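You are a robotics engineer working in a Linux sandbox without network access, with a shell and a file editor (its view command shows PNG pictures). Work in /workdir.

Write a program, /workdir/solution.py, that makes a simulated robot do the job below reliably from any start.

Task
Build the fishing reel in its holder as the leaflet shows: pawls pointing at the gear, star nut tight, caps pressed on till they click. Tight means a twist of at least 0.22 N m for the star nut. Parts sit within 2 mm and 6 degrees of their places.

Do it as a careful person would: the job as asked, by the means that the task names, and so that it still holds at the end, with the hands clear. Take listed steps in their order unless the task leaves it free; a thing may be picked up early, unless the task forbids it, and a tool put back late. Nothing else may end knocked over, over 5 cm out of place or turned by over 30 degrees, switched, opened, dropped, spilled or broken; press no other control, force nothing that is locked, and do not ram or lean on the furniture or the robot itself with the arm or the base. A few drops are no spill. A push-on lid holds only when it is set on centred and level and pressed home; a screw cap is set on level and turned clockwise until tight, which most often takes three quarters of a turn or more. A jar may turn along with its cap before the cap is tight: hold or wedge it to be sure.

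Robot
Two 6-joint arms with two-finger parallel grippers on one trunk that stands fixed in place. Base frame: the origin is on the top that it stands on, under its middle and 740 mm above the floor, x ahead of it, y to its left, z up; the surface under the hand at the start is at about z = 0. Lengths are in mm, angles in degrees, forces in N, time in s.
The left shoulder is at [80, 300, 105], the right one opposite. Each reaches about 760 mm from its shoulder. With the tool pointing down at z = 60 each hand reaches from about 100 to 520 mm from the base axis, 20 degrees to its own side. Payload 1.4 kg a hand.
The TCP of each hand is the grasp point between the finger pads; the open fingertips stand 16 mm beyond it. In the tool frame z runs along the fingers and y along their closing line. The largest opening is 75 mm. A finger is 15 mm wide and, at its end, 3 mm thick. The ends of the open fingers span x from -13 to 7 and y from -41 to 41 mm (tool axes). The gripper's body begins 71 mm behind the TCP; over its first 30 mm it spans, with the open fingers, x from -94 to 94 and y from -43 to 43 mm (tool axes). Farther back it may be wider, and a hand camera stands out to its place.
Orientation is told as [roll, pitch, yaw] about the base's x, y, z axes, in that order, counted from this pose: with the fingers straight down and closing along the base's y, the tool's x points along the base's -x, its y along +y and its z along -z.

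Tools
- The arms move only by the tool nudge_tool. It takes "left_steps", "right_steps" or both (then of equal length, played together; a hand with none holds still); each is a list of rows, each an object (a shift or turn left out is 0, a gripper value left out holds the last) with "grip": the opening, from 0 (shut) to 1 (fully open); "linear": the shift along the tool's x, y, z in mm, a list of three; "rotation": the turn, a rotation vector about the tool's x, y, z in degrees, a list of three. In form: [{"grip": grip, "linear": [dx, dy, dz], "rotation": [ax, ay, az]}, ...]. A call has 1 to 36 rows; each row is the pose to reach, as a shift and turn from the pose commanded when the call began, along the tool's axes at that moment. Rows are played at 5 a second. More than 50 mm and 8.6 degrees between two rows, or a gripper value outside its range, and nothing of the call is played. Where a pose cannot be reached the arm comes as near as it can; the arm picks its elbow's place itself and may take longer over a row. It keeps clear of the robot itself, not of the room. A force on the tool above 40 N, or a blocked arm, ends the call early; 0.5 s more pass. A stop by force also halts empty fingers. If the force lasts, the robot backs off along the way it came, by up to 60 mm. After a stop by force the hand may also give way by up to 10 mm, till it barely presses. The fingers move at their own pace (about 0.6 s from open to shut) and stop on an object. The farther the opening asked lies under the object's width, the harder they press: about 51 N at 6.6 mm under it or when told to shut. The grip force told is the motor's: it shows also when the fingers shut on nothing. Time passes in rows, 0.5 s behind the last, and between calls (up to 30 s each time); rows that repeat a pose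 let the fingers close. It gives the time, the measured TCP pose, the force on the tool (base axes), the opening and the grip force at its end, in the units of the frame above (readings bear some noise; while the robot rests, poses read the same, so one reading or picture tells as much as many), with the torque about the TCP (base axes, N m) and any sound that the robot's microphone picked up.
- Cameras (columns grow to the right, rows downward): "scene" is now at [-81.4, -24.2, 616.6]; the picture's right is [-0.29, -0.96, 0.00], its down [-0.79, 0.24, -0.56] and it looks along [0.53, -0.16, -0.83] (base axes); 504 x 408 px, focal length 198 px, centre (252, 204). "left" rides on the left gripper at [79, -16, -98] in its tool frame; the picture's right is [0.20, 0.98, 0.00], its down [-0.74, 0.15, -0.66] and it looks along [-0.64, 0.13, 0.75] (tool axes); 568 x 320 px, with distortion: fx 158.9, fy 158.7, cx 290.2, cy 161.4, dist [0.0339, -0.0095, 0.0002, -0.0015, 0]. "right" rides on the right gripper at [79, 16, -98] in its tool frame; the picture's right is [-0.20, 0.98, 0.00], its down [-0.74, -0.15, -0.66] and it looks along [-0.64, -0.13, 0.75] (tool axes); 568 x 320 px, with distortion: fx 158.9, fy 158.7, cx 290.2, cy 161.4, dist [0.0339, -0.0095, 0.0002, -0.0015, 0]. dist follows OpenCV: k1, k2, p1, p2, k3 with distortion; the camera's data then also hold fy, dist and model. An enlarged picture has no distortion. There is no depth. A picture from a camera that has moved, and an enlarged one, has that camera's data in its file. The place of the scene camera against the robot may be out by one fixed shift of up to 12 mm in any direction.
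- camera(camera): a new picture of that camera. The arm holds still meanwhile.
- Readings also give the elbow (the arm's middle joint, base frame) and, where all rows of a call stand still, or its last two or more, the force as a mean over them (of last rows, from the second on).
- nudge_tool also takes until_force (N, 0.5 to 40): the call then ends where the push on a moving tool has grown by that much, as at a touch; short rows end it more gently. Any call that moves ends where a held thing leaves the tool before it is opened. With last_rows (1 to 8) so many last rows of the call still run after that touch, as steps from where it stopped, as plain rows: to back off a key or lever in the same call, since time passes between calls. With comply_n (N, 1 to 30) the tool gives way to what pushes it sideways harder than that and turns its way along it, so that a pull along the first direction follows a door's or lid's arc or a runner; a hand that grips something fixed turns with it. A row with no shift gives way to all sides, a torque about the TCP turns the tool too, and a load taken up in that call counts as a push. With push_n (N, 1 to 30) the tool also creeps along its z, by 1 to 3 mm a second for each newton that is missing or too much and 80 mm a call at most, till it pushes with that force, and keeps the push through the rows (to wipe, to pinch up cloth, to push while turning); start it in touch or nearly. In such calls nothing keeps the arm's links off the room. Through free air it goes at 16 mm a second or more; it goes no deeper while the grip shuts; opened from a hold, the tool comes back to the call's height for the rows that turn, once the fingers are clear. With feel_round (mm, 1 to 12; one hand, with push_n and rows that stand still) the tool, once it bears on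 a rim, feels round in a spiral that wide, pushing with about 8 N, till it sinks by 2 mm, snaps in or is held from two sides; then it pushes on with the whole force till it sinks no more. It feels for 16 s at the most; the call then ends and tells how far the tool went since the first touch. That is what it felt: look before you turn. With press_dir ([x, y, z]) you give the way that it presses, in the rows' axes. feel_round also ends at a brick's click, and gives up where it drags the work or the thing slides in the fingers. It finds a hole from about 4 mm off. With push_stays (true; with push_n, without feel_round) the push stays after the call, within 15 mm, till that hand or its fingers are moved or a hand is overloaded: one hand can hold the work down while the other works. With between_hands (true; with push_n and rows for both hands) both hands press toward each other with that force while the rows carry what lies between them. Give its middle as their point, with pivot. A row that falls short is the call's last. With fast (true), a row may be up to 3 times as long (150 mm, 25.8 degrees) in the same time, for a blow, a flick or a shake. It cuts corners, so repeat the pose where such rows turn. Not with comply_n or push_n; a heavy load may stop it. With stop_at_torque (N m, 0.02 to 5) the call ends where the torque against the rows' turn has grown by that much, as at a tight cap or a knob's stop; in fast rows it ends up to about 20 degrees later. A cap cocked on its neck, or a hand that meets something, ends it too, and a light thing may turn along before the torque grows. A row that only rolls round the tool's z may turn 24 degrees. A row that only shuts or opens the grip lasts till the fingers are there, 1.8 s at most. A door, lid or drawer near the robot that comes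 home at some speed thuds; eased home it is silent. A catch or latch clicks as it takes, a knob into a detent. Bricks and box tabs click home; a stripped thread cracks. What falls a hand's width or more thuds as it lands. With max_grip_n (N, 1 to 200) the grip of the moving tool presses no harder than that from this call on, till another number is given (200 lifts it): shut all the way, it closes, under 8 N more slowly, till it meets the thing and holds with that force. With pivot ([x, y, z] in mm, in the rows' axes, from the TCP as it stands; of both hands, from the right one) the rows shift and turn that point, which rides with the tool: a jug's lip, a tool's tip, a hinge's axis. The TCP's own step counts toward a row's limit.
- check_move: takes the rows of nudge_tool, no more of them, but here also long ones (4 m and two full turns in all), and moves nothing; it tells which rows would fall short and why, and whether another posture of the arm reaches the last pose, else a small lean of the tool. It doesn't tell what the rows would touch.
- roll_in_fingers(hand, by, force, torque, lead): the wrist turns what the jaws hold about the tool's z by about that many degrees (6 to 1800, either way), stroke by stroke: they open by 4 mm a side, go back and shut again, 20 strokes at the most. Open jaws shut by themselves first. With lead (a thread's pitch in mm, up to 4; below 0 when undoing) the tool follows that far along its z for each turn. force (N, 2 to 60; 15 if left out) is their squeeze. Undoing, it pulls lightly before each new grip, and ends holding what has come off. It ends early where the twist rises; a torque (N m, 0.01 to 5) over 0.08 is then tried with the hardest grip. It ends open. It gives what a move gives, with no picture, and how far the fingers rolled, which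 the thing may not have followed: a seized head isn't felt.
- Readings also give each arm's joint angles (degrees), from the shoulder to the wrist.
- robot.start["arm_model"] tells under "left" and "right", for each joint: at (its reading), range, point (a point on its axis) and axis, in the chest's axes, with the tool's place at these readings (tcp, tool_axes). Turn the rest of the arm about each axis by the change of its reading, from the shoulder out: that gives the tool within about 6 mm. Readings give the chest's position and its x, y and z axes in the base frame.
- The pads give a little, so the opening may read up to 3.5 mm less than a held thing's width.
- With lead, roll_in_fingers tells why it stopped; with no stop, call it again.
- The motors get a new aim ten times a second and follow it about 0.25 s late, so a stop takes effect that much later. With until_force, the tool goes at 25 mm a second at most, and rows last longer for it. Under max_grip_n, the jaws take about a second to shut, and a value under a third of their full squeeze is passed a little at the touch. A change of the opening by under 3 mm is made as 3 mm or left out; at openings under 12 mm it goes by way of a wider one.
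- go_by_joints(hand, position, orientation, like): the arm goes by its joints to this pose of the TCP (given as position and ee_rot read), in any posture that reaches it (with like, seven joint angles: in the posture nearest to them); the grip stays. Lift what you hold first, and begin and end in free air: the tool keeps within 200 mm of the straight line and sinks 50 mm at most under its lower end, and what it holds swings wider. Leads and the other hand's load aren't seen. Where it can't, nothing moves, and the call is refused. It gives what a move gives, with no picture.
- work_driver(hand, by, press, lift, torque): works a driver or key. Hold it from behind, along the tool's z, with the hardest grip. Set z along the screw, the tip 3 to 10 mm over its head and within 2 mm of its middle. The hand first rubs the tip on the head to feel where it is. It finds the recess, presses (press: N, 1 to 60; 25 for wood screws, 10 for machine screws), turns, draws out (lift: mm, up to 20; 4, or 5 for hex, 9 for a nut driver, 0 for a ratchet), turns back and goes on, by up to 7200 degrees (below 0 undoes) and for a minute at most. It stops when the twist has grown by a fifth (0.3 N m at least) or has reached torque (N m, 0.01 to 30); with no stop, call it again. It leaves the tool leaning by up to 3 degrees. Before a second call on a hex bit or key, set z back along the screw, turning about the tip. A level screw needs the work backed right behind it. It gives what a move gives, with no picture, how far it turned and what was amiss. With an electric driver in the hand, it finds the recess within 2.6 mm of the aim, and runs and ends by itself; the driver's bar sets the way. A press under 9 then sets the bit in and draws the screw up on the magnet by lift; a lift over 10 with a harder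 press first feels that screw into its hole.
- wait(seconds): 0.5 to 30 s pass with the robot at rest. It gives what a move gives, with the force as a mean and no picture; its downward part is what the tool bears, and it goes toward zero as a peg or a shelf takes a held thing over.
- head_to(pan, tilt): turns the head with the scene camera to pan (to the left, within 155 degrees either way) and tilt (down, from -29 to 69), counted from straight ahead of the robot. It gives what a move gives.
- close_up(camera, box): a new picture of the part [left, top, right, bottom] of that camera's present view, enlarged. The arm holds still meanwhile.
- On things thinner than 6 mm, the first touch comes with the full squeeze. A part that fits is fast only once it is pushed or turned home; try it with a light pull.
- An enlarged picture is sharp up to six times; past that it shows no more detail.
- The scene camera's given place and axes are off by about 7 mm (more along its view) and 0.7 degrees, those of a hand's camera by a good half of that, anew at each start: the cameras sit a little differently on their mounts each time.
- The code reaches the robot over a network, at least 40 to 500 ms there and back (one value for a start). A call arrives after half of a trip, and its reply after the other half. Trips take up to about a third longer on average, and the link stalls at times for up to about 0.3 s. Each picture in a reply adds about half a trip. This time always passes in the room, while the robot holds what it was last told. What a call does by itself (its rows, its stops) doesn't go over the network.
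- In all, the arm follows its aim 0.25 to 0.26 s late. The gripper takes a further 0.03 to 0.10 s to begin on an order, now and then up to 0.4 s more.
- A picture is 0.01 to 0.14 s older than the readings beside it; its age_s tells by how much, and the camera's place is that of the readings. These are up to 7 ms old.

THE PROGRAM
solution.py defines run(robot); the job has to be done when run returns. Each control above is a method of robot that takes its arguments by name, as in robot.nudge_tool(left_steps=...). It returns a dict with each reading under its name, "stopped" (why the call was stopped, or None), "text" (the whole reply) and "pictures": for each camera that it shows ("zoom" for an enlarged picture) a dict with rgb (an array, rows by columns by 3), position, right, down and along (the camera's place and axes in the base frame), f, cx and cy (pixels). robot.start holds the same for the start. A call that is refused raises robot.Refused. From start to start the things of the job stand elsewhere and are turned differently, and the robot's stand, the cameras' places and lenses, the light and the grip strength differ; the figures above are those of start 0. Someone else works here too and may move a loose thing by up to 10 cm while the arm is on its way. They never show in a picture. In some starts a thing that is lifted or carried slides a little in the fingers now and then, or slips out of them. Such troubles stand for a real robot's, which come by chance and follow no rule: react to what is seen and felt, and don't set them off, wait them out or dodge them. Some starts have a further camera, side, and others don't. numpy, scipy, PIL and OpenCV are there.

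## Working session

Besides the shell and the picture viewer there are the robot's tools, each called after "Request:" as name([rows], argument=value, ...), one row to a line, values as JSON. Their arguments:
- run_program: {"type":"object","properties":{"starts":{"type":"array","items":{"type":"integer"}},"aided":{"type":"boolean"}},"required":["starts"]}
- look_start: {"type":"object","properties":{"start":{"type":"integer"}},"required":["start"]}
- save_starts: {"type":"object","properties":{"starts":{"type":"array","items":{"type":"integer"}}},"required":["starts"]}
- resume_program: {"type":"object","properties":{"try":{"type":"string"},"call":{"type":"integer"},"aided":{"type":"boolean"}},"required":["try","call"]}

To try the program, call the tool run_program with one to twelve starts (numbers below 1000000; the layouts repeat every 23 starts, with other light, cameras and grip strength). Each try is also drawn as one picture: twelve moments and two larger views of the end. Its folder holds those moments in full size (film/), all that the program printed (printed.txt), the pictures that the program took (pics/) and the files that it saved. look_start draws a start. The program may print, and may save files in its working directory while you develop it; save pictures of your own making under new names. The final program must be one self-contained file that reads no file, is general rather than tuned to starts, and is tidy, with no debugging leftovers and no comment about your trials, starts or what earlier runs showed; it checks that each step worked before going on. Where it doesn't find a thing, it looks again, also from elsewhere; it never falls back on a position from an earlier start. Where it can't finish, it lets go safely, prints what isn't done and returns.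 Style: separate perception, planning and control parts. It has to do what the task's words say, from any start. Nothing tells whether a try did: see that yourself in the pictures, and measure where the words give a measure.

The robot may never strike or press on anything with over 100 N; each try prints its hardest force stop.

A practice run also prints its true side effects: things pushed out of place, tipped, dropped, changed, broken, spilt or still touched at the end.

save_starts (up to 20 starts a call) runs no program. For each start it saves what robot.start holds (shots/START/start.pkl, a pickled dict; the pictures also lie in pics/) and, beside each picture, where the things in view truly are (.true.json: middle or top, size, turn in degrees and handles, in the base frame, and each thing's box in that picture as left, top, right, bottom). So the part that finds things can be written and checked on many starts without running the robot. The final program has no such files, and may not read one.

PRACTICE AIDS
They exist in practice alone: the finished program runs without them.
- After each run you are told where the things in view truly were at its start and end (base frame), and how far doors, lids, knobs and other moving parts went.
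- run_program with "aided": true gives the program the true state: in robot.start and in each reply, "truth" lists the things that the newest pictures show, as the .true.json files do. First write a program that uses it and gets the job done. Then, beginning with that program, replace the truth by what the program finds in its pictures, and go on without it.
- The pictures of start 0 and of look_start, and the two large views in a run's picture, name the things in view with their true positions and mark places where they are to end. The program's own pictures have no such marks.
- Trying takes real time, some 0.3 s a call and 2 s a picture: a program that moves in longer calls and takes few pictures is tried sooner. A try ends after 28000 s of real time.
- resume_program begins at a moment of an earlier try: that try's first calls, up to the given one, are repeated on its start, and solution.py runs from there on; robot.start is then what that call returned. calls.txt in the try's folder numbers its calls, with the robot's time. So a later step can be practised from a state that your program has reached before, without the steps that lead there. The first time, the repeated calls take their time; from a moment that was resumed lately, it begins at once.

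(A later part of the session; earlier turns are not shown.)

```bash
cd /workdir && ls && wc -l src/*.py && cat mk.sh && cat ed.py
```

```text
dev
dig.py
dimfit.py
e1.py
e2.py
ed.py
exp
f.sh
ins.py
lab.py
m1.py
m2.py
m3.py
m4.py
m5.py
mk.sh
mk_all.sh
mock.py
mont.py
nearstat.py
pics
pm.py
rect.py
res.py
runs
sfm.py
shots
show.py
snap.sh
snaps
solution.py
src
start0
survey.py
t1.py
t10.py
t100.py
t101.py
t102.py
t103.py
t104.py
t105.py
t106.py
t11.py
t12.py
t13.py
t2.py
t20.py
t21.py
t22.py
t23.py
t24.py
t25.py
t26.py
t27.py
t28.py
t3.py
t30.py
t31.py
t32.py
t33.py
t34.py
t4.py
t40.py
t41.py
t42.py
t5.py
t50.py
t51.py
t52.py
t6.py
t60.py
t7.py
t70.py
t71.py
t72.py
t73.py
t8.py
t80.py
t9.py
t90.py
t91.py
t92.py
t93.py
t94.py
t95.py
t96.py
t97.py
t98.py
t99.py
tr.sh
trace.txt
v
    17 src/00_head.py
   122 src/10_geometry.py
    89 src/15_kinematics.py
   292 src/20_solids.py
   224 src/25_parts.py
   275 src/30_vision.py
    43 src/35_cameras.py
   304 src/40_finding.py
   179 src/42_scene.py
   230 src/45_hand_eye.py
   446 src/55_planning.py
   264 src/60_control.py
   742 src/70_job.py
  3227 total
#!/bin/bash
# mk.sh [exp files...] : build solution.py from src + extras
cd /workdir; cat src/*.py "$@" > solution.py; python3 -c "compile(open('solution.py').read(),'s','exec')"; wc -l solution.py
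def sub(f,a,b,n=1):
    f=f if '/' in f else __import__('glob').glob(f'/workdir/src/{f}*')[0]
    s=open(f).read();assert a in s,(f,a);open(f,'w').write(s.replace(a,b) if n==0 else s.replace(a,b,n))
def between(f,a,b,new):
    "replace from a up to (not including) b"
    f=f if '/' in f else __import__('glob').glob(f'/workdir/src/{f}*')[0]
    s=open(f).read();i=s.index(a);j=s.index(b,i+1) if b else len(s);open(f,'w').write(s[:i]+new+s[j:])
```

```bash
cd /workdir && cat src/70_job.py | sed -n 1,420p
```

```text
# ======================================================================================================
# Control: the steps of the job
# ======================================================================================================

WORST_PLAN = 9.0
TABLE_DROP = 8.0
LIGHT_PUSH, FIRM_PUSH = 3.0, 27.0
SLIDING = (0.7, 0.3, 4.0), (0.7, 6.0, 4.0)
SEEKING = (0, 0), (0, 0), (1.3, 0), (-1.3, 0), (0, 1.3), (0, -1.3), (2.6, 0), (-2.6, 0)
FREE_TWIST, TIGHT_TWIST = 0.14, 0.42


class Stuck(Exception):
    """The job can't go on."""


class Bench:
    """The robot at the table: looking, travelling, taking things up and setting them down."""

    def __init__(self, robot):
        self.robot = robot
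        self.scene = Scene()
        self.arms = left, right = [Arm(robot, side) for side in SIDES]
        left.partner, right.partner = right, left
        self.overhead = Camera(robot, "scene")
        self.has_head = "head pan, tilt" in robot.start
        self.last_places, self.vain_searches, self.vain_looks = {}, [], []
        self.taken_from = None

    def room(self, arm, but=()):
        """The room that an arm has once the other is parked."""
        other = arm.partner.linkage
        return Room(self.scene, arm, other.bulk(other.station(*PARKED)), but)

    def go(self, arm, joints, opening=None):
        """Parks the other arm, and takes an arm to joint readings."""
        if not arm.partner.parked:
            self.park(arm.partner)
        self.travel(arm, joints, opening)

    def park(self, arm, station=PARKED):
        self.travel(arm, arm.linkage.station(*station), may_retreat=not arm.load)

    def travel(self, arm, joints, opening=None, may_retreat=False):
        """Takes an arm to joint readings by a free way. Where there is none, it may first go back as it came."""
        room = Room(self.scene, arm, arm.partner.linkage.bulk(arm.partner.posture.read))
        load = (arm.load.kind.shape, arm.grasp.part) if arm.load else None
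        if opening is not None and (opening < arm.gap or room.around_hand(arm.tool, opening) > 2):
            arm.open(opening)
        path = room.route(joints, arm.gap, load)
        if path is not None:
            arm.travel(path, 30.0 if load else 42.0)
            arm.open(arm.gap if opening is None else opening)
        elif may_retreat:
            arm.follow(arm.way_back)
            self.travel(arm, joints, opening)
        else:
            arm.posture.shun(joints)
            raise Trouble("no free way for the arm")

    def start(self):
        """Looks over the table with the arms as they stand and with the arms drawn aside."""
        calibrated = [arm.eye.calibrate() for arm in self.arms]
        self.survey()
        for arm, done in zip(self.arms, calibrated):
            if done:
                arm.eye.look_round(self.scene, flat(arm.tool.p) * [0.9, 0.7, 0], 250.0)
            arm.travel(way_out(Room(self.scene, arm, arm.partner.linkage.bulk(arm.partner.posture.read))))
            arm.aim_known = False
            done = done or arm.eye.calibrate()
            arm.travel([arm.linkage.station(*PARKED)])
            if not (done or arm.eye.calibrate()):
                raise Stuck("the fingertips don't show in the hand's camera")
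        self.survey()

    def find_holder(self):
        for _ in range(4):
            self.search(HOLDER)
            with contextlib.suppress(Trouble):
                return self.confirm(self.handiest_arm(self.scene.one(HOLDER)), self.scene.one(HOLDER))
        raise Stuck("the holder doesn't show")

    def handiest_arm(self, thing):
        """The nearer arm, unless only the other one can take a thing."""
        def can_take(arm):
            return thing.kind in HOLDS and first_grasp(self.room(arm), thing) is not None

        arms = sorted(self.arms, key=lambda arm: arm.linkage.reach_to(thing.pose.p))
        return next(filter(can_take, arms), arms[0])

    def survey(self):
        cells = CELLS[::3, ::3].reshape(-1, 3)
        cells = cells[within_reach(cells)]
        blockers = [(MAST, Pose())] + [blocker for arm in self.arms for blocker in arm.posture.blockers()]
        for pan in (-30, 30) if self.has_head else (0,):
            if self.has_head:
                self.robot.head_to(pan=pan, tilt=57)
                pose = camera_pose(self.robot.camera(camera="scene")["pictures"]["scene"])
                pictures = self.overhead.take(pose, cells[cells[:, 1] * np.sign(pan) > -200], 4.5)
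            else:
                pictures = self.overhead.take(self.overhead.told, cells, 6.0)
            head = [] if self.has_head else [(HEAD, Pose())]
            self.scene.survey(View.stitched(pictures, camera_pose(pictures[0]), blockers + head))

    def inspect(self, arm, point, reach=70.0):
        """Goes to look at a place from near by, but not from where a look was in vain; returns the things seen there."""
        def staleness(eye):
            return sum(math.exp(-(norm(eye - old) / 60) ** 2) for old in self.vain_looks) / 2

        joints = viewpoint(self.room(arm), point, reach, staleness)
        if joints is None:
            raise Trouble("no place to look from")
        self.go(arm, joints, 50.0)
        return arm.eye.look_round(self.scene, flat(point), reach)

    def search(self, kind):
        """Looks for a loose thing of a kind till one is known for sure; after all looks the likeliest has to do."""
        for _ in self.looks(kind):
            if any(thing.merit >= SURE for thing in self.scene.loose(kind)):
                return
            self.vain_looks += [arm.tool(arm.eye.mount.p) for arm in self.arms if not arm.parked]
        self.vain_searches.append(kind)
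        if not self.scene.loose(kind) or self.vain_searches.count(kind) > 2:
            raise Stuck(f"no {kind.name} is to be seen")
        self.scene.loose(kind)[0].merits[kind] = SURE

    def looks(self, kind):
        """Looks where a kind was last, at what might be it, and all over the table; pauses after each look."""
        scene, last, visited = self.scene, self.last_places.pop(kind, None), []
        likeliest = flat(scene.one(HOLDER).pose.p) if last is None and scene.one(HOLDER) else np.zeros(3) if last is None else last

        def second_looks():
            specks = sorted(scene.specks, key=lambda speck: norm(speck - likeliest))
            for thing, point in [(thing, thing.middle) for thing in scene.might_be(kind)] + [(None, speck) for speck in specks]:
                if all(norm(flat(point - place)) > 30 for place in visited):
                    visited.append(point)
                    if thing:
                        thing.doubt()
                    yield self.glance(point, 70.0)

        if last is not None:
            self.glance(last)
        yield
        for _ in range(2):
            for reach in () if last is None else (110.0, 110.0):
                yield self.glance(last, reach)
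            yield from second_looks()
            scene.searched[:], scene.specks = False, []
            for station in (PARKED, ASIDE):
                for arm in self.arms:
                    with contextlib.suppress(Trouble):
                        self.park(arm, station)
                yield self.survey()
            yield from second_looks()
            if kind in scene.lost and kind not in LARGE_KINDS:
                yield self.look_on_top(kind)
            while (point := scene.least_searched(likeliest)) is not None:
                scene.searched |= np.linalg.norm(CELLS - point, axis=2) < 130
                yield self.glance(point)
                yield from second_looks()
            visited.clear()

    def look_on_top(self, kind):
        """Looks from two sides whether a part has fallen onto one of the large things."""
        bases = [thing for thing in self.scene.things if thing.kind in SHELVES and thing.state != FITTED]
        for base, side in itertools.product(bases, (-45, 45)):
            arm = min(self.arms, key=lambda arm: arm.linkage.reach_to(base.pose.p))
            point = base.pose.p + side * heading(arm.linkage.direction_to(base.pose.p) + 90) + 60 * UP
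            joints = steep_viewpoint(self.room(arm), point)
            if joints is not None:
                self.go(arm, joints, FULL_OPENING)
                arm.eye.look_on_top(self.scene, base, kind)

    def glance(self, point, reach=170.0):
        for arm in sorted(self.arms, key=lambda arm: abs(arm.linkage.reach_to(point) - 350)):
            with contextlib.suppress(Trouble):
                return self.inspect(arm, point, reach)

    def confirm(self, arm, thing):
        """Goes to look at a thing from near by, and returns it as it is found there."""
        reach = 70.0 + thing.kind.shape.radius / 2
        looker = arm if viewpoint(self.room(arm), thing.middle, reach) is not None else arm.partner
        try:
            seen = self.inspect(looker, thing.middle, reach)
        except Trouble:
            thing.merits[thing.kind.upright] *= 0.9
            raise
        if looker is not arm:
            self.park(looker)
        seen = [other for other in self.scene.loose(thing.kind) if other in seen and other.merit >= SURE]
        if not seen:
            self.forget(thing)
            raise Trouble(f"the {thing.kind.name} isn't where it was")
        thing = min(seen, key=lambda other: norm(other.pose.p - thing.pose.p))
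        if thing.kind.upright in self.scene.lost and len(lies_of(thing.kind)) > 1:
            self.tell_lie(arm, thing)
        if thing.kind in HOLDS:
            arm.open(HOLDS[thing.kind][0].width + 12)
        return thing

    def tell_lie(self, arm, thing):
        """Looks from right above whether a thing stands upright, or how it lies."""
        joints = steep_viewpoint(self.room(arm), thing.middle)
        if joints is not None:
            self.go(arm, joints, 60.0)
            if view := arm.eye.view(thing.middle + (thing.kind.shape.radius + 8) * round_directions(8), 5.0):
                kind, fit = best_lie(view.moved(arm.tool), thing, self.scene.neighbours(thing))
                if fit.score > 0.25:
                    thing.kind, thing.pose = kind, Pose(flat(fit.pose.p) + thing.pose.p[2] * UP, rot_z(fit.pose.yaw))

    def sight(self, arm, thing, zoom=4.0, **options):
        """Finds a known thing again from where the hand is."""
        view = arm.eye.view(thing.middle + min(thing.kind.shape.radius + 6, 60) * round_directions(8), zoom)
        others = self.scene.neighbours(thing) + ([arm.load.placed] if arm.load else [])
        return view and arm.eye.insist(view, thing, others, **options)

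    def hidden(self, arm, thing):
        """The share of a thing that its neighbours hide from a hand's camera."""
        others = [other.placed for other in self.scene.near(thing.pose.p, 100, [thing])]
        return hidden_share(*thing.placed, arm.tool(arm.eye.mount.p), others)

    def pick(self, arm, thing, grasp):
        """Takes a thing up and finds how it sits in the fingers."""
        hold, shape = grasp.hold, thing.kind.shape
        zoom = 4.5 if shape.radius < 30 else 2.5
        above, target = hold.clearance(thing.kind), thing.pose @ grasp.part.inverse()
        near = min(above, 40.0) - 6

        def failure(reason):
            arm.posture.shun(arm.posture.nearest_joints(target)[0])
            return Trouble(f"the {thing.kind.name} {reason}")

        self.go(arm, arm.posture.nearest_joints(target.raised(above))[0], grasp.opening)
        for height, lower, play in ((above, near, 3.0), (near, 4.0, 1.0)):
            if not self.sight(arm, thing, zoom, play=play) and (height == above or self.hidden(arm, thing) < 0.5):
                raise failure("isn't where it was")
            target = thing.pose @ grasp.part.inverse()
            if not arm.settle(target.raised(height), within=grasp.spare / 2, tries=2):
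                raise failure("can't be reached this way")
            arm.slide(target.raised(lower))
        touched = hold.floor is not None and arm.touch_down(target.raised(hold.floor - hold.height))
        if touched:
            arm.posture.felt(lowest_point(hand_shape(round(arm.gap)), arm.tool), thing.pose.p[2] + hold.floor)
        if not touched or hold.height > hold.floor:
            arm.settle(target, within=1.0, tries=2)
        else:
            arm.relax()
        arm.close(hold.force)
        if not -4.5 < arm.gap - hold.width < 0.8:
            arm.open(grasp.opening)
            arm.slide(arm.tool.raised(above))
            raise failure("isn't between the fingers")
        part = arm.tool.inverse() @ thing.pose
        part = part.turned(turn_onto(part.axis, part.axis * [1, 0, 1]), part((0, 0, hold.height + 4)))
        grasp.part = part.shifted([0, -part((0, 0, hold.height + 4))[1], 0])
        arm.load, arm.grasp, thing.state, self.taken_from = thing, grasp, HELD, thing.pose.p
        arm.slide(arm.tool.raised(12))
        self.check_load(arm, (1.5, 0.4, 0.4 if touched else 0.9), (0.7, 0.7, 5))

    def check_load(self, arm, shift=(0.3, 0.15, 0.15), turn=(0.3, 0.3, 1.0), view=None):
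        """Looks how the load sits in the fingers now."""
        kind, grasp = arm.load.kind, arm.grasp
        view = view or self.grip_view(arm)
        others = [(other.kind.shape, arm.tool.inverse() @ other.pose) for other in self.scene.near(arm.tool.p, 50)]
        fit, slid = (arm.eye.held(view, kind, grasp.part, *doubt, others) for doubt in ((shift, turn), SLIDING))
        if slid.score > max(fit.score + 0.12, 0.3):
            grasp.part = slid.pose
        elif fit.score > 0.2:
            grasp.part = fit.pose
        arm.load.pose = arm.tool @ grasp.part

    def grip_view(self, arm):
        shape = arm.load.kind.shape
        return arm.eye.view(arm.tool([(0, 0, FINGERTIP)]), 4.0 if shape.radius < 30 else 2.0)

    def forget(self, thing):
        """Gives up the idea of where a thing is; it will be looked for around there first."""
        self.scene.things = [other for other in self.scene.things if other is not thing]
        self.scene.lost.add(thing.kind.upright)
        self.last_places[thing.kind.upright] = flat(thing.pose.p)

    def put_aside(self, arm):
        """Sets the load down on some free place, or where it was taken from if that is better for it."""
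        spots = free_spots(self.scene, arm.load, arm.linkage, arm.load.pose.p)
        spots.insert(0 if arm.load.kind is WASHER else len(spots), self.taken_from)
        for spot in spots:
            if settings_of(self.room(arm), arm.load.kind, arm.grasp, Pose(spot), 10, TABLE_DROP, turns=ALL_WAYS):
                return self.set_down(arm, Pose(spot), ALL_WAYS)
        if norm(flat(arm.load.pose.p - self.taken_from)) > 20:
            raise Stuck(f"there is no free place for the {arm.load.kind.name}")
        return self.put_under(arm)

    def put_under(self, arm):
        """Sets the load down on what is right under it."""
        arm.lower(arm.tool.raised(-arm.load.pose.p[2] - 3))
        arm.relax()
        thing = arm.load
        self.let_go(arm, LOOSE, thing.pose.p[2] + thing.kind.shape.height)
        self.forget(thing)

    def carry_to(self, arm, thing, spots, suits=lambda pose: True):
        """Sets a thing down on the first of some spots where that can be done, turned so that it suits."""
        room = self.room(arm)
        if first_grasp(room, thing) is None:
            return False
        for spot in spots:
            turns = with_twins(thing.kind, [turn for turn in thing.kind.yaws(45) if suits(Pose(spot, rot_z(turn)))])
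            plan = turns and plan_move(room, thing, Pose(spot), 10, 0, LONG_LEANS, turns)
            if plan:
                self.pick(arm, thing, plan[1])
                self.set_down(arm, Pose(spot), turns)
                return True
        return False

    def draw(self, arm, thing, least, most):
        """Draws a thing over the table, stroke by stroke, till its reach is within bounds; tells if there was a stroke."""
        def beyond():
            return max(least - arm.linkage.reach_to(thing.pose.p), arm.linkage.reach_to(thing.pose.p) - most)

        failed = []
        for count in range(8):
            left, room = beyond(), self.room(arm, [thing])
            stroke = thing.kind in DRAWN and left > 0 and plan_stroke(room, thing, min(left + 20, 45.0), failed)
            if not stroke:
                return count > 0
            self.go(arm, arm.posture.nearest_joints(stroke.poses(thing)[0].raised(22))[0], 0.0)
            for height in (14, 7):
                if not self.sight(arm, thing, 3.5):
                    raise Trouble(f"the {thing.kind.name} isn't where it was")
                arm.settle(stroke.poses(thing)[0].raised(height), within=1.5, tries=2)
            for tool in stroke.poses(thing)[::2]:
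                arm.slide(tool, 5.0, free=False, push=LIGHT_PUSH)
            arm.slide(arm.tool.raised(20), free=False)
            thing.pose, thing.unsure = thing.pose.shifted(0.6 * stroke.shift), 12.0
            if not self.sight(arm, thing, 3.0, yaw_play=15.0):
                break
            if beyond() > left - 6:
                failed.append(stroke.style)
        return True

    def in_the_way(self, arm, thing):
        """The loose thing that most keeps a hand from taking or drawing a thing, or None."""
        loose = [other for other in self.scene.near(thing.pose.p, 260, [thing]) if other.state == LOOSE and other.kind is not WASHER]
        grasp = first_grasp(self.room(arm, loose), thing)
        stroke = None if grasp else plan_stroke(self.room(arm, loose + [thing]), thing)
        tools = [thing.pose @ grasp.part.inverse()] if grasp else stroke.poses(thing) if stroke else []
        shapes = hand_shape(round(grasp.opening) if grasp else 0), camera_shape(arm.linkage.sign)

        def distance(other):
            points = other.pose(other.kind.shape.cloud)
            return min([FAR] + [shape.distances(tool.inverse()(points)).min() for tool in tools for shape in shapes])

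        return min((other for other in loose if distance(other) < 25), key=distance, default=None)

    def make_handy(self, arm, thing, goal, suits=lambda pose: True, away_from=None, depth=0):
        """Takes one step toward having a thing where it suits: draws it in, carries it, or clears its neighbour away.

        Tells whether there was such a step.
        """
        def spots(reach):
            return free_spots(self.scene, thing, arm.linkage, goal, reach, away_from)[:6]

        reach = arm.linkage.reach_to(thing.pose.p)
        bounds = min(reach + 25, CRAMPED_REACH), max(reach - 25, SHORTEST_STROKE_REACH)
        if (self.draw(arm, thing, 0.0, EASY_REACH) or self.carry_to(arm, thing, spots(320), suits)
                or reach > 590 and self.carry_to(arm, thing, spots(480))
                or first_grasp(self.room(arm), thing) is None and self.draw(arm, thing, *bounds)):
            return True
        blocker = self.in_the_way(arm, thing)
        if blocker is None or depth > 2:
            return False
        helper = self.handiest_arm(blocker)
        return self.make_handy(helper, self.confirm(helper, blocker), goal, away_from=thing.pose.p, depth=depth + 1)

    def stand_up(self, arm, thing, goal):
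        """Takes one step toward having a tipped part upright: raises it by about a quarter turn, or lays it handy for that.

        Tells whether there was such a step.
        """
        room = self.room(arm)
        grasp = righting_grasp(room, thing)
        if grasp is None:
            return self.make_handy(arm, thing, goal, lambda pose: righting_grasp(room, Thing(thing.kind, pose)))
        self.pick(arm, thing, grasp)
        room, spots = self.room(arm), free_spots(self.scene, thing, arm.linkage, goal)[:4]
        for (kind, raised), spot in itertools.product(raised_grasps(thing.kind, grasp), spots):
            if settings_of(room, kind, raised, Pose(spot), 10, 0, turns=ALL_WAYS):
                thing.kind, arm.grasp = kind, raised
                self.set_down(arm, Pose(spot), ALL_WAYS)
                self.forget(thing)
                return True
        raise Trouble(f"the {thing.kind.name} can't be stood up")

    def set_down(self, arm, place, turns=None):
        """Sets the load down on the table."""
        setting = settings_of(self.room(arm), arm.load.kind, arm.grasp, place, 10, TABLE_DROP, turns=turns, slack=1.0)
        if setting is None:
            raise Trouble(f"the {arm.load.kind.name} can't be set down")
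        place = place @ Pose(R=rot_z(setting.turn))
        self.go(arm, arm.posture.nearest_joints(place.raised(18) @ arm.grasp.part.inverse())[0])
        self.check_load(arm)
        tool = place @ arm.grasp.part.inverse()
        arm.slide(tool.raised(6))
        arm.touch_down(tool.raised(3), 12.0 - setting.short)
        arm.relax()
        thing = arm.load
        self.let_go(arm, LOOSE, place.p[2] + thing.kind.shape.height)
        thing.pose, thing.unsure = thing.pose.raised(place.p[2] - thing.pose.p[2]), 3.0

    def let_go(self, arm, state, clear_of):
        """Opens the fingers and draws the hand straight up till its fingertips are above some height."""
        thing, opening = arm.load, arm.grasp.hold.width + 7
        thing.pose, thing.state = thing.pose.levelled(), state
        arm.load = None
        arm.open(opening)
        arm.slide(arm.tool.raised(max(clear_of + 6 - arm.tool((0, 0, FINGERTIP))[2], 5)), 12.0)
        arm.grasp = None
```

```bash
cd /workdir && cat src/70_job.py | sed -n 420,745p
```

```text
class Builder(Bench):
    """Fits the parts one after the other."""

    def __init__(self, robot):
        super().__init__(robot)
        self.fitted, self.fitter = {}, None
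        self.twist, self.tight_grips = 0.0, 0

    def seat_pose(self, seat):
        return self.scene.one(seat.base).pose @ seat.pose

    def built(self, but):
        """The things that sit on other seats than one, each centred on its pin."""
        for seat, thing in self.fitted.items():
            if seat is not but and seat.base is not HOLDER:
                thing.pose = Pose(self.seat_pose(seat).p, thing.pose.R)
        return [thing for seat, thing in self.fitted.items() if seat is not but]

    def best_plan(self, thing, seat, leans):
        """The arm that can best bring a thing to a seat, with cost and grasp; or None."""
        plans = [(plan_move(self.room(arm), thing, self.seat_pose(seat), seat.rise, seat.drop, leans), arm)
                 for arm in self.arms if thing.kind is seat.kind]
        plans = [(arm, *plan) for plan, arm in plans if plan and plan[0] < WORST_PLAN]
        return min(plans, key=lambda plan: plan[1], default=None)

    def fetch(self, seat):
        """Gets a part for a seat into a hand that can fit it; a hand that leans far has to do only where no other can."""
        for leans in (LEANS,) if seat.kind is WASHER else (UPRIGHT_LEANS, LEANS):
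            for _ in range(8):
                self.search(seat.kind)
                known = self.scene.loose(seat.kind)[:seat.kind.count]
                plans = {thing: self.best_plan(thing, seat, leans) for thing in known if thing.merit > 0.8 * known[0].merit}
                thing = min(plans, key=lambda thing: plans[thing][1] if plans[thing] else WORST_PLAN)
                arm = plans[thing][0] if plans[thing] else self.handiest_arm(thing)
                thing = self.confirm(arm, thing)
                plan = self.best_plan(thing, seat, leans)
                if plan and plan[0] is arm:
                    self.pick(arm, thing, plan[2])
                    return arm
                if not plan and not any(self.prepare(one, thing, seat, leans) for one in (arm, arm.partner)):
                    break
        self.forget(thing)
        raise Trouble(f"the {seat.kind.name} can't be brought to its place")

    def prepare(self, arm, thing, seat, leans):
        """Takes one step toward having a thing stand so that it can be fitted; tells whether there was such a step."""
        goal = self.seat_pose(seat).p
        if thing.kind is not seat.kind:
            return self.stand_up(arm, thing, goal)
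        return self.make_handy(arm, thing, goal, lambda pose: self.best_plan(Thing(seat.kind, pose), seat, leans))

    def sight_seat(self, arm, seat):
        """Looks at the load, the holder and the thing that carries the seat."""
        holder, base = self.scene.one(HOLDER), self.scene.one(seat.base)
        near = arm.eye.view(arm.tool([(0, 0, FINGERTIP)]), 4.0 if seat.kind.shape.radius < 30 else 2.0)
        views = (arm.eye.view([holder.middle - ahead * unit(flat(arm.tool.R[:, 0]))], 1.8) for ahead in (0, 60, 120))
        wide = next(filter(None, views), None)
        if wide is None:
            raise Trouble("the holder is out of sight")
        if arm.load:
            self.check_load(arm, view=near)
            for view in (near, wide):
                view.blockers.append((arm.load.kind.shape, arm.grasp.part))
        built = self.built(seat)
        seated = [self.fitted[seat]] if seat in self.fitted and not arm.load else []
        found = arm.eye.insist(wide, holder, [thing.placed for thing in seated + built], 0.25, play=holder.unsure / 2, yaw_play=0.5)
        holder.unsure = 0.4
        if base is not holder:
            for thing in [thing for thing in built if thing is base or thing.kind is SPOOL and thing.turned]:
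                others = [other.placed for other in seated + built if other is not thing]
                found = arm.eye.follow(wide, thing, others, 0.2, 0.7, 2.0) or found
            whole = Shape(Placed(thing.kind.shape, base.pose.inverse() @ thing.pose)
                          for thing in self.built(seat) if thing.pose.p[2] >= base.pose.p[2])
            found = arm.eye.follow(near, base, [thing.placed for thing in seated], 0.2, 0.7, 1.0, shape=whole) or found
        if not found:
            raise Trouble(f"the {base.kind.name} doesn't show")

    def insert(self, arm, seat):
        """Brings the load over its seat, lines it up by sight and lowers it."""
        kind = arm.load.kind
        setting = settings_of(self.room(arm), kind, arm.grasp, self.seat_pose(seat), seat.rise, seat.drop, slack=1.0)
        if setting is None:
            raise Trouble(f"the {kind.name} has to be taken anew")

        def tool(height):
            return (self.seat_pose(seat) @ Pose(R=rot_z(setting.turn))).raised(height) @ arm.grasp.part.inverse()

        def line_up(pose, **options):
            if not arm.settle(pose, arm.grasp.part.p, **options):
                raise Trouble(f"the {kind.name} can't be lined up")

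        def sinks(depth, trial):
            arm.slide(tool(max(seat.rise - depth, setting.short - 1)).shifted(trial), 3.0, free=False)
            return seat.rise - self.height_over(arm, seat) > 0.7 * depth - 1.4

        over = HOLDER_TOP + SPINDLE_TOP - self.seat_pose(seat).p[2] if seat.base is not HOLDER else seat.rise
        self.go(arm, arm.posture.nearest_joints(tool(over + 15))[0])
        if over > seat.rise:
            self.sight_seat(arm, seat)
            line_up(tool(over + 8), within=2.5, tries=1)
            arm.slide(tool(seat.rise + 12), 15.0)
        arm.clicks = 0
        for attempt, (ahead, aside) in enumerate(SEEKING):
            for height in (7, 2.5) if attempt == 0 else (2.5,):
                self.sight_seat(arm, seat)
                arm.slide(tool(seat.rise + height))
            self.sight_seat(arm, seat)
            trial = flat(arm.tool.R @ [ahead, aside, 0])
            line_up(tool(seat.rise + 2).shifted(trial))
            if all(sinks(depth, trial) for depth in (7, 12) if depth == 7 or depth <= seat.rise - setting.short + 1):
                break
            arm.slide(tool(seat.rise + 4), free=False)
        else:
            raise Trouble(f"the {kind.name} won't go on")
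        self.fitted[seat] = arm.load
        if kind is NUT:
            return arm.press(arm.tool.raised(-10), 5.0)
        lowered = arm.lower(tool(setting.short))
        if seat.firm:
            arm.press(tool(setting.short), FIRM_PUSH, 0.0 if setting.short else 8.0)
        elif not setting.short or not lowered and self.height_over(arm, seat) > seat.drop + 3:
            arm.press(tool(setting.short), LIGHT_PUSH if self.height_over(arm, seat) < 3 else FIRM_PUSH / 2)
        arm.relax()
        thing = arm.load
        self.let_go(arm, FITTED, self.seat_pose(seat).p[2] + max(seat.rise, kind.shape.height + setting.short))
        thing.pose, thing.unsure = self.seat_pose(seat) @ Pose(R=rot_z(setting.turn)), 1.0

    def see_home(self, arm, seat):
        """Looks whether a part sits on its seat, and presses it down while it doesn't."""
        thing = self.fitted[seat]
        for tries_left in (2, 1, 0):
            off = self.measure(arm, seat)
            home = off.p[2] < 4.5 and arm.clicks if seat.kind in CLICKING else off.p[2] < (1.3 if seat.firm else 2.5)
            straight = seat.kind is not PAWL or abs(off.yaw) < 3
            if home and straight or not tries_left:
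                break
            if home:
                self.straighten(arm, seat, off.yaw)
            else:
                self.press_home(arm, seat, thing)
        if not home and (off.p[2] > 3.5 or seat.kind in CLICKING):
            raise Stuck(f"the {seat.kind.name} doesn't go home")
        thing.pose = Pose(self.seat_pose(seat).p, thing.pose.R)

    def straighten(self, arm, seat, turned):
        """Grips a pawl on its pin and turns it back."""
        pawl = self.fitted[seat]
        pawl.pose = Pose(self.seat_pose(seat).p + 1.5 * UP, pawl.pose.R)
        plan = plan_move(self.room(arm, [pawl]), pawl, self.seat_pose(seat).raised(1.5), 0, 0)
        if plan:
            grasp = plan[1]
            tool = pawl.pose @ grasp.part.inverse()
            self.go(arm, arm.posture.nearest_joints(tool.raised(14))[0], grasp.opening)
            self.sight_seat(arm, seat)
            tool = Pose(self.seat_pose(seat).p + 1.5 * UP, pawl.pose.R) @ grasp.part.inverse()
            for height in (8, 0):
                arm.settle(tool.raised(height), within=0.6)
            arm.close(200.0)
            arm.slide(arm.tool.turned(rot_z(-turned), self.seat_pose(seat).p), free=False)
            arm.open(grasp.opening)
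            arm.slide(arm.tool.raised(14))

    def press_home(self, arm, seat, thing):
        """Presses on a part from above with the fingertips."""
        place = Pose(self.seat_pose(seat).p, thing.pose.R)
        clear = max(seat.rise - seat.kind.shape.height, seat.drop, thing.pose.p[2] - place.p[2]) + 8
        tool = plan_press(self.room(arm, [thing]), seat.kind, place, clear)
        if tool is None:
            raise Stuck(f"the {seat.kind.name} can't be pressed home")
        self.go(arm, arm.posture.nearest_joints(tool.raised(clear))[0], PRESSING_GAPS[seat.kind])
        self.sight_seat(arm, seat)
        arm.settle(tool.raised(clear - 4), within=0.8)
        arm.lower(tool)
        arm.press(tool, FIRM_PUSH if seat.firm else FIRM_PUSH / 2, 8.0)
        arm.relax()
        arm.slide(tool.raised(clear), 12.0)

    def measure(self, arm, seat):
        """Looks how a part sits, from elsewhere if need be; returns its pose in its seat's frame."""
        thing = self.fitted[seat]
        place = Pose(self.seat_pose(seat).p, thing.pose.R)
        others = [other.placed for other in self.scene.things if other.state == FITTED and other is not thing]

        def hidden(eye):
            return hidden_share(thing.kind.shape, place, eye, others)

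        for distance in (None, 70.0, 120.0):
            joints = distance and viewpoint(self.room(arm), thing.middle, distance, hidden)
            if joints is not None:
                self.go(arm, joints, 50.0)
            if distance or hidden(arm.tool(arm.eye.mount.p)) < 0.5:
                self.sight_seat(arm, seat)
                fit = arm.eye.seated(thing.kind, Pose(self.seat_pose(seat).p, place.R), seat.rise + 2, others)
                if fit.score > 0.3:
                    thing.pose = Pose(flat(self.seat_pose(seat).p) + fit.pose.p[2] * UP, rot_z(fit.pose.yaw))
                    return self.seat_pose(seat).inverse() @ fit.pose
        self.forget(self.fitted.pop(seat))
        raise Trouble(f"the {seat.kind.name} isn't on its seat")

    def height_over(self, arm, seat):
        return arm.load.pose.p[2] - self.seat_pose(seat).p[2]

    def screw_on(self, arm, seat):
        """Turns the nut stroke by stroke, till it is tight in two grips."""
        nut = self.fitted[seat]
        for _ in range(40):
            if not arm.load:
                arm = self.fitter = max(self.arms, key=lambda one: spanner_grasp(self.room(one), nut)[0] + 40 * (one is arm))
                self.grip_nut(arm, seat, nut)
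            self.tight_grips = self.tight_grips + 1 if self.stroke(arm, seat) else 0
            arm.relax()
            nut.pose, nut.state = Pose(flat(self.seat_pose(seat).p) + nut.pose.p[2] * UP, rot_z(nut.pose.yaw)), FITTED
            arm.load = None
            arm.open(62)
            if self.tight_grips == 2:
                self.scene.one(SPOOL).turned = True
                arm.slide(arm.tool.raised(35), 12.0)
                if self.measure(arm, seat).p[2] > 2.5:
                    raise Stuck("the star nut jams on the thread")
                return
        raise Stuck("the star nut doesn't get tight")

    def stroke(self, arm, seat):
        """Turns the nut as far as the wrist allows, by short steps once it resists; tells whether it got tight."""
        axis = self.seat_pose(seat).p
        tool = Pose(flat(axis) + (arm.load.pose.p[2] - 1) * UP, rot_z(arm.load.pose.yaw)) @ arm.grasp.part.inverse()
        left, twists = free_swing(self.room(arm), tool, axis, arm.gap), [0.0, 0.0]
        arm.slide(tool, free=False, push=5.0)
        while left > 0 and min(twists[-2:]) < TIGHT_TWIST and twists[-1] < 1.5 * TIGHT_TWIST:
            snug = self.twist > FREE_TWIST
            step = min(left, 3 if snug else 24 if self.height_over(arm, seat) < 2.5 else 75)
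            tool = tool.raised(arm.tool.p[2] - 0.3 - tool.p[2])
            if not arm.swing(tool, axis, -step, 5.0, **{} if snug else {"stop_at_torque": 0.3}):
                self.twist = TIGHT_TWIST
                return False
            tool, left = tool.turned(rot_z(-step), axis), left - step
            twists.append(arm.twist)
            self.twist = max(arm.twist, 0.9 * self.twist)
        return twists[-1] >= TIGHT_TWIST

    def grip_nut(self, arm, seat, nut):
        """Swings the open hand back over the nut, and grips it across its points."""
        for _ in range(3):
            axis, yaw = nut.pose.p, nut.pose.yaw
            grasp = spanner_grasp(self.room(arm), nut)[1]
            above = (nut.pose @ grasp.part.inverse()).raised(6)
            if norm(flat(arm.tool.p - axis)) > 15:
                self.go(arm, arm.posture.nearest_joints(above.raised(30))[0], 62)
            angle = arm.posture.read[5] - arm.posture.nearest_joints(above)[0][5]
            arm.slide(above.turned(rot_z(-angle), axis), opening=62)
            arm.swing(above.turned(rot_z(-angle), axis), axis, angle)
            self.measure(arm, seat)
            nut.pose = Pose(nut.pose.p, rot_z(yaw + wrap(nut.pose.yaw - yaw, NUT.period)))
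            if abs(wrap(nut.pose.yaw - yaw)) < 8 and norm(flat(arm.tool.p - axis)) < 15:
                break
        else:
            raise Trouble("the star nut can't be gripped")
        arm.slide(nut.pose @ grasp.part.inverse(), opening=52)
        arm.settle(nut.pose @ grasp.part.inverse(), within=0.8, tries=2)
        arm.close(200.0)
        part = arm.tool.inverse() @ nut.pose
        grasp.part = part.shifted([0, -part.p[1], 0])
        arm.load, arm.grasp, nut.state = nut, grasp, HELD

    def fit(self, seat):
        """Fits one part, and begins again where a step goes wrong."""
        slipped, self.vain_looks = False, []
        for arm in self.arms:
            arm.posture.shunned.clear()
        for _ in range(30):
            try:
                for arm in [arm for arm in self.arms if arm.load]:
                    self.recover(arm, seat, slipped)
                if seat not in self.fitted:
                    self.fitter = self.fetch(seat)
                    self.insert(self.fitter, seat)
                return (self.screw_on if seat.kind is NUT else self.see_home)(self.fitter, seat)
            except Trouble as trouble:
                print("Once more:", trouble)
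                slipped = isinstance(trouble, Slip)
        raise Stuck(f"the {seat.kind.name} isn't fitted")

    def recover(self, arm, seat, slipped):
        """Frees a hand after a trouble. A part that slipped out right over its seat may be on it."""
        thing, place = arm.load, self.seat_pose(seat)
        over_seat = thing.kind is seat.kind and norm(flat(thing.pose.p - place.p)) < 6
        if slipped or seat in self.fitted:
            arm.load = None
            if over_seat:
                height = np.clip(thing.pose.p[2] - place.p[2], 0, seat.rise)
                self.fitted[seat], thing.state, thing.pose = thing, FITTED, Pose(place.p + height * UP, rot_z(thing.pose.yaw))
            else:
                self.forget(thing)
            arm.open(arm.grasp.hold.width + 7)
        arm.slide(arm.tool.raised(max(place.p[2] + seat.rise + 12 - thing.pose.p[2], 12) if over_seat else 12), free=False)
        if arm.load:
            self.put_aside(arm)

    def finish(self):
        """Sets down what is still in a hand, right below it if nowhere else, and draws the arms aside."""
        for arm in sorted(self.arms, key=lambda arm: arm.load is None):
            for step in (self.put_aside, self.put_aside, self.put_under):
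                with contextlib.suppress(Trouble, Stuck):
                    if arm.load:
                        step(arm)
            with contextlib.suppress(Trouble):
                self.park(arm)


def run(robot):
    builder, done = Builder(robot), 0
    try:
        builder.start()
        builder.find_holder()
        for seat in STEPS:
            builder.fit(seat)
            done = max(done, SEATS.index(seat) + 1)
        print("The reel is built.")
    except (Stuck, Trouble) as reason:
        print(f"Stopped: {reason}. Not done:", ", ".join(seat.kind.name for seat in SEATS[done:]))
    finally:
        builder.finish()
```

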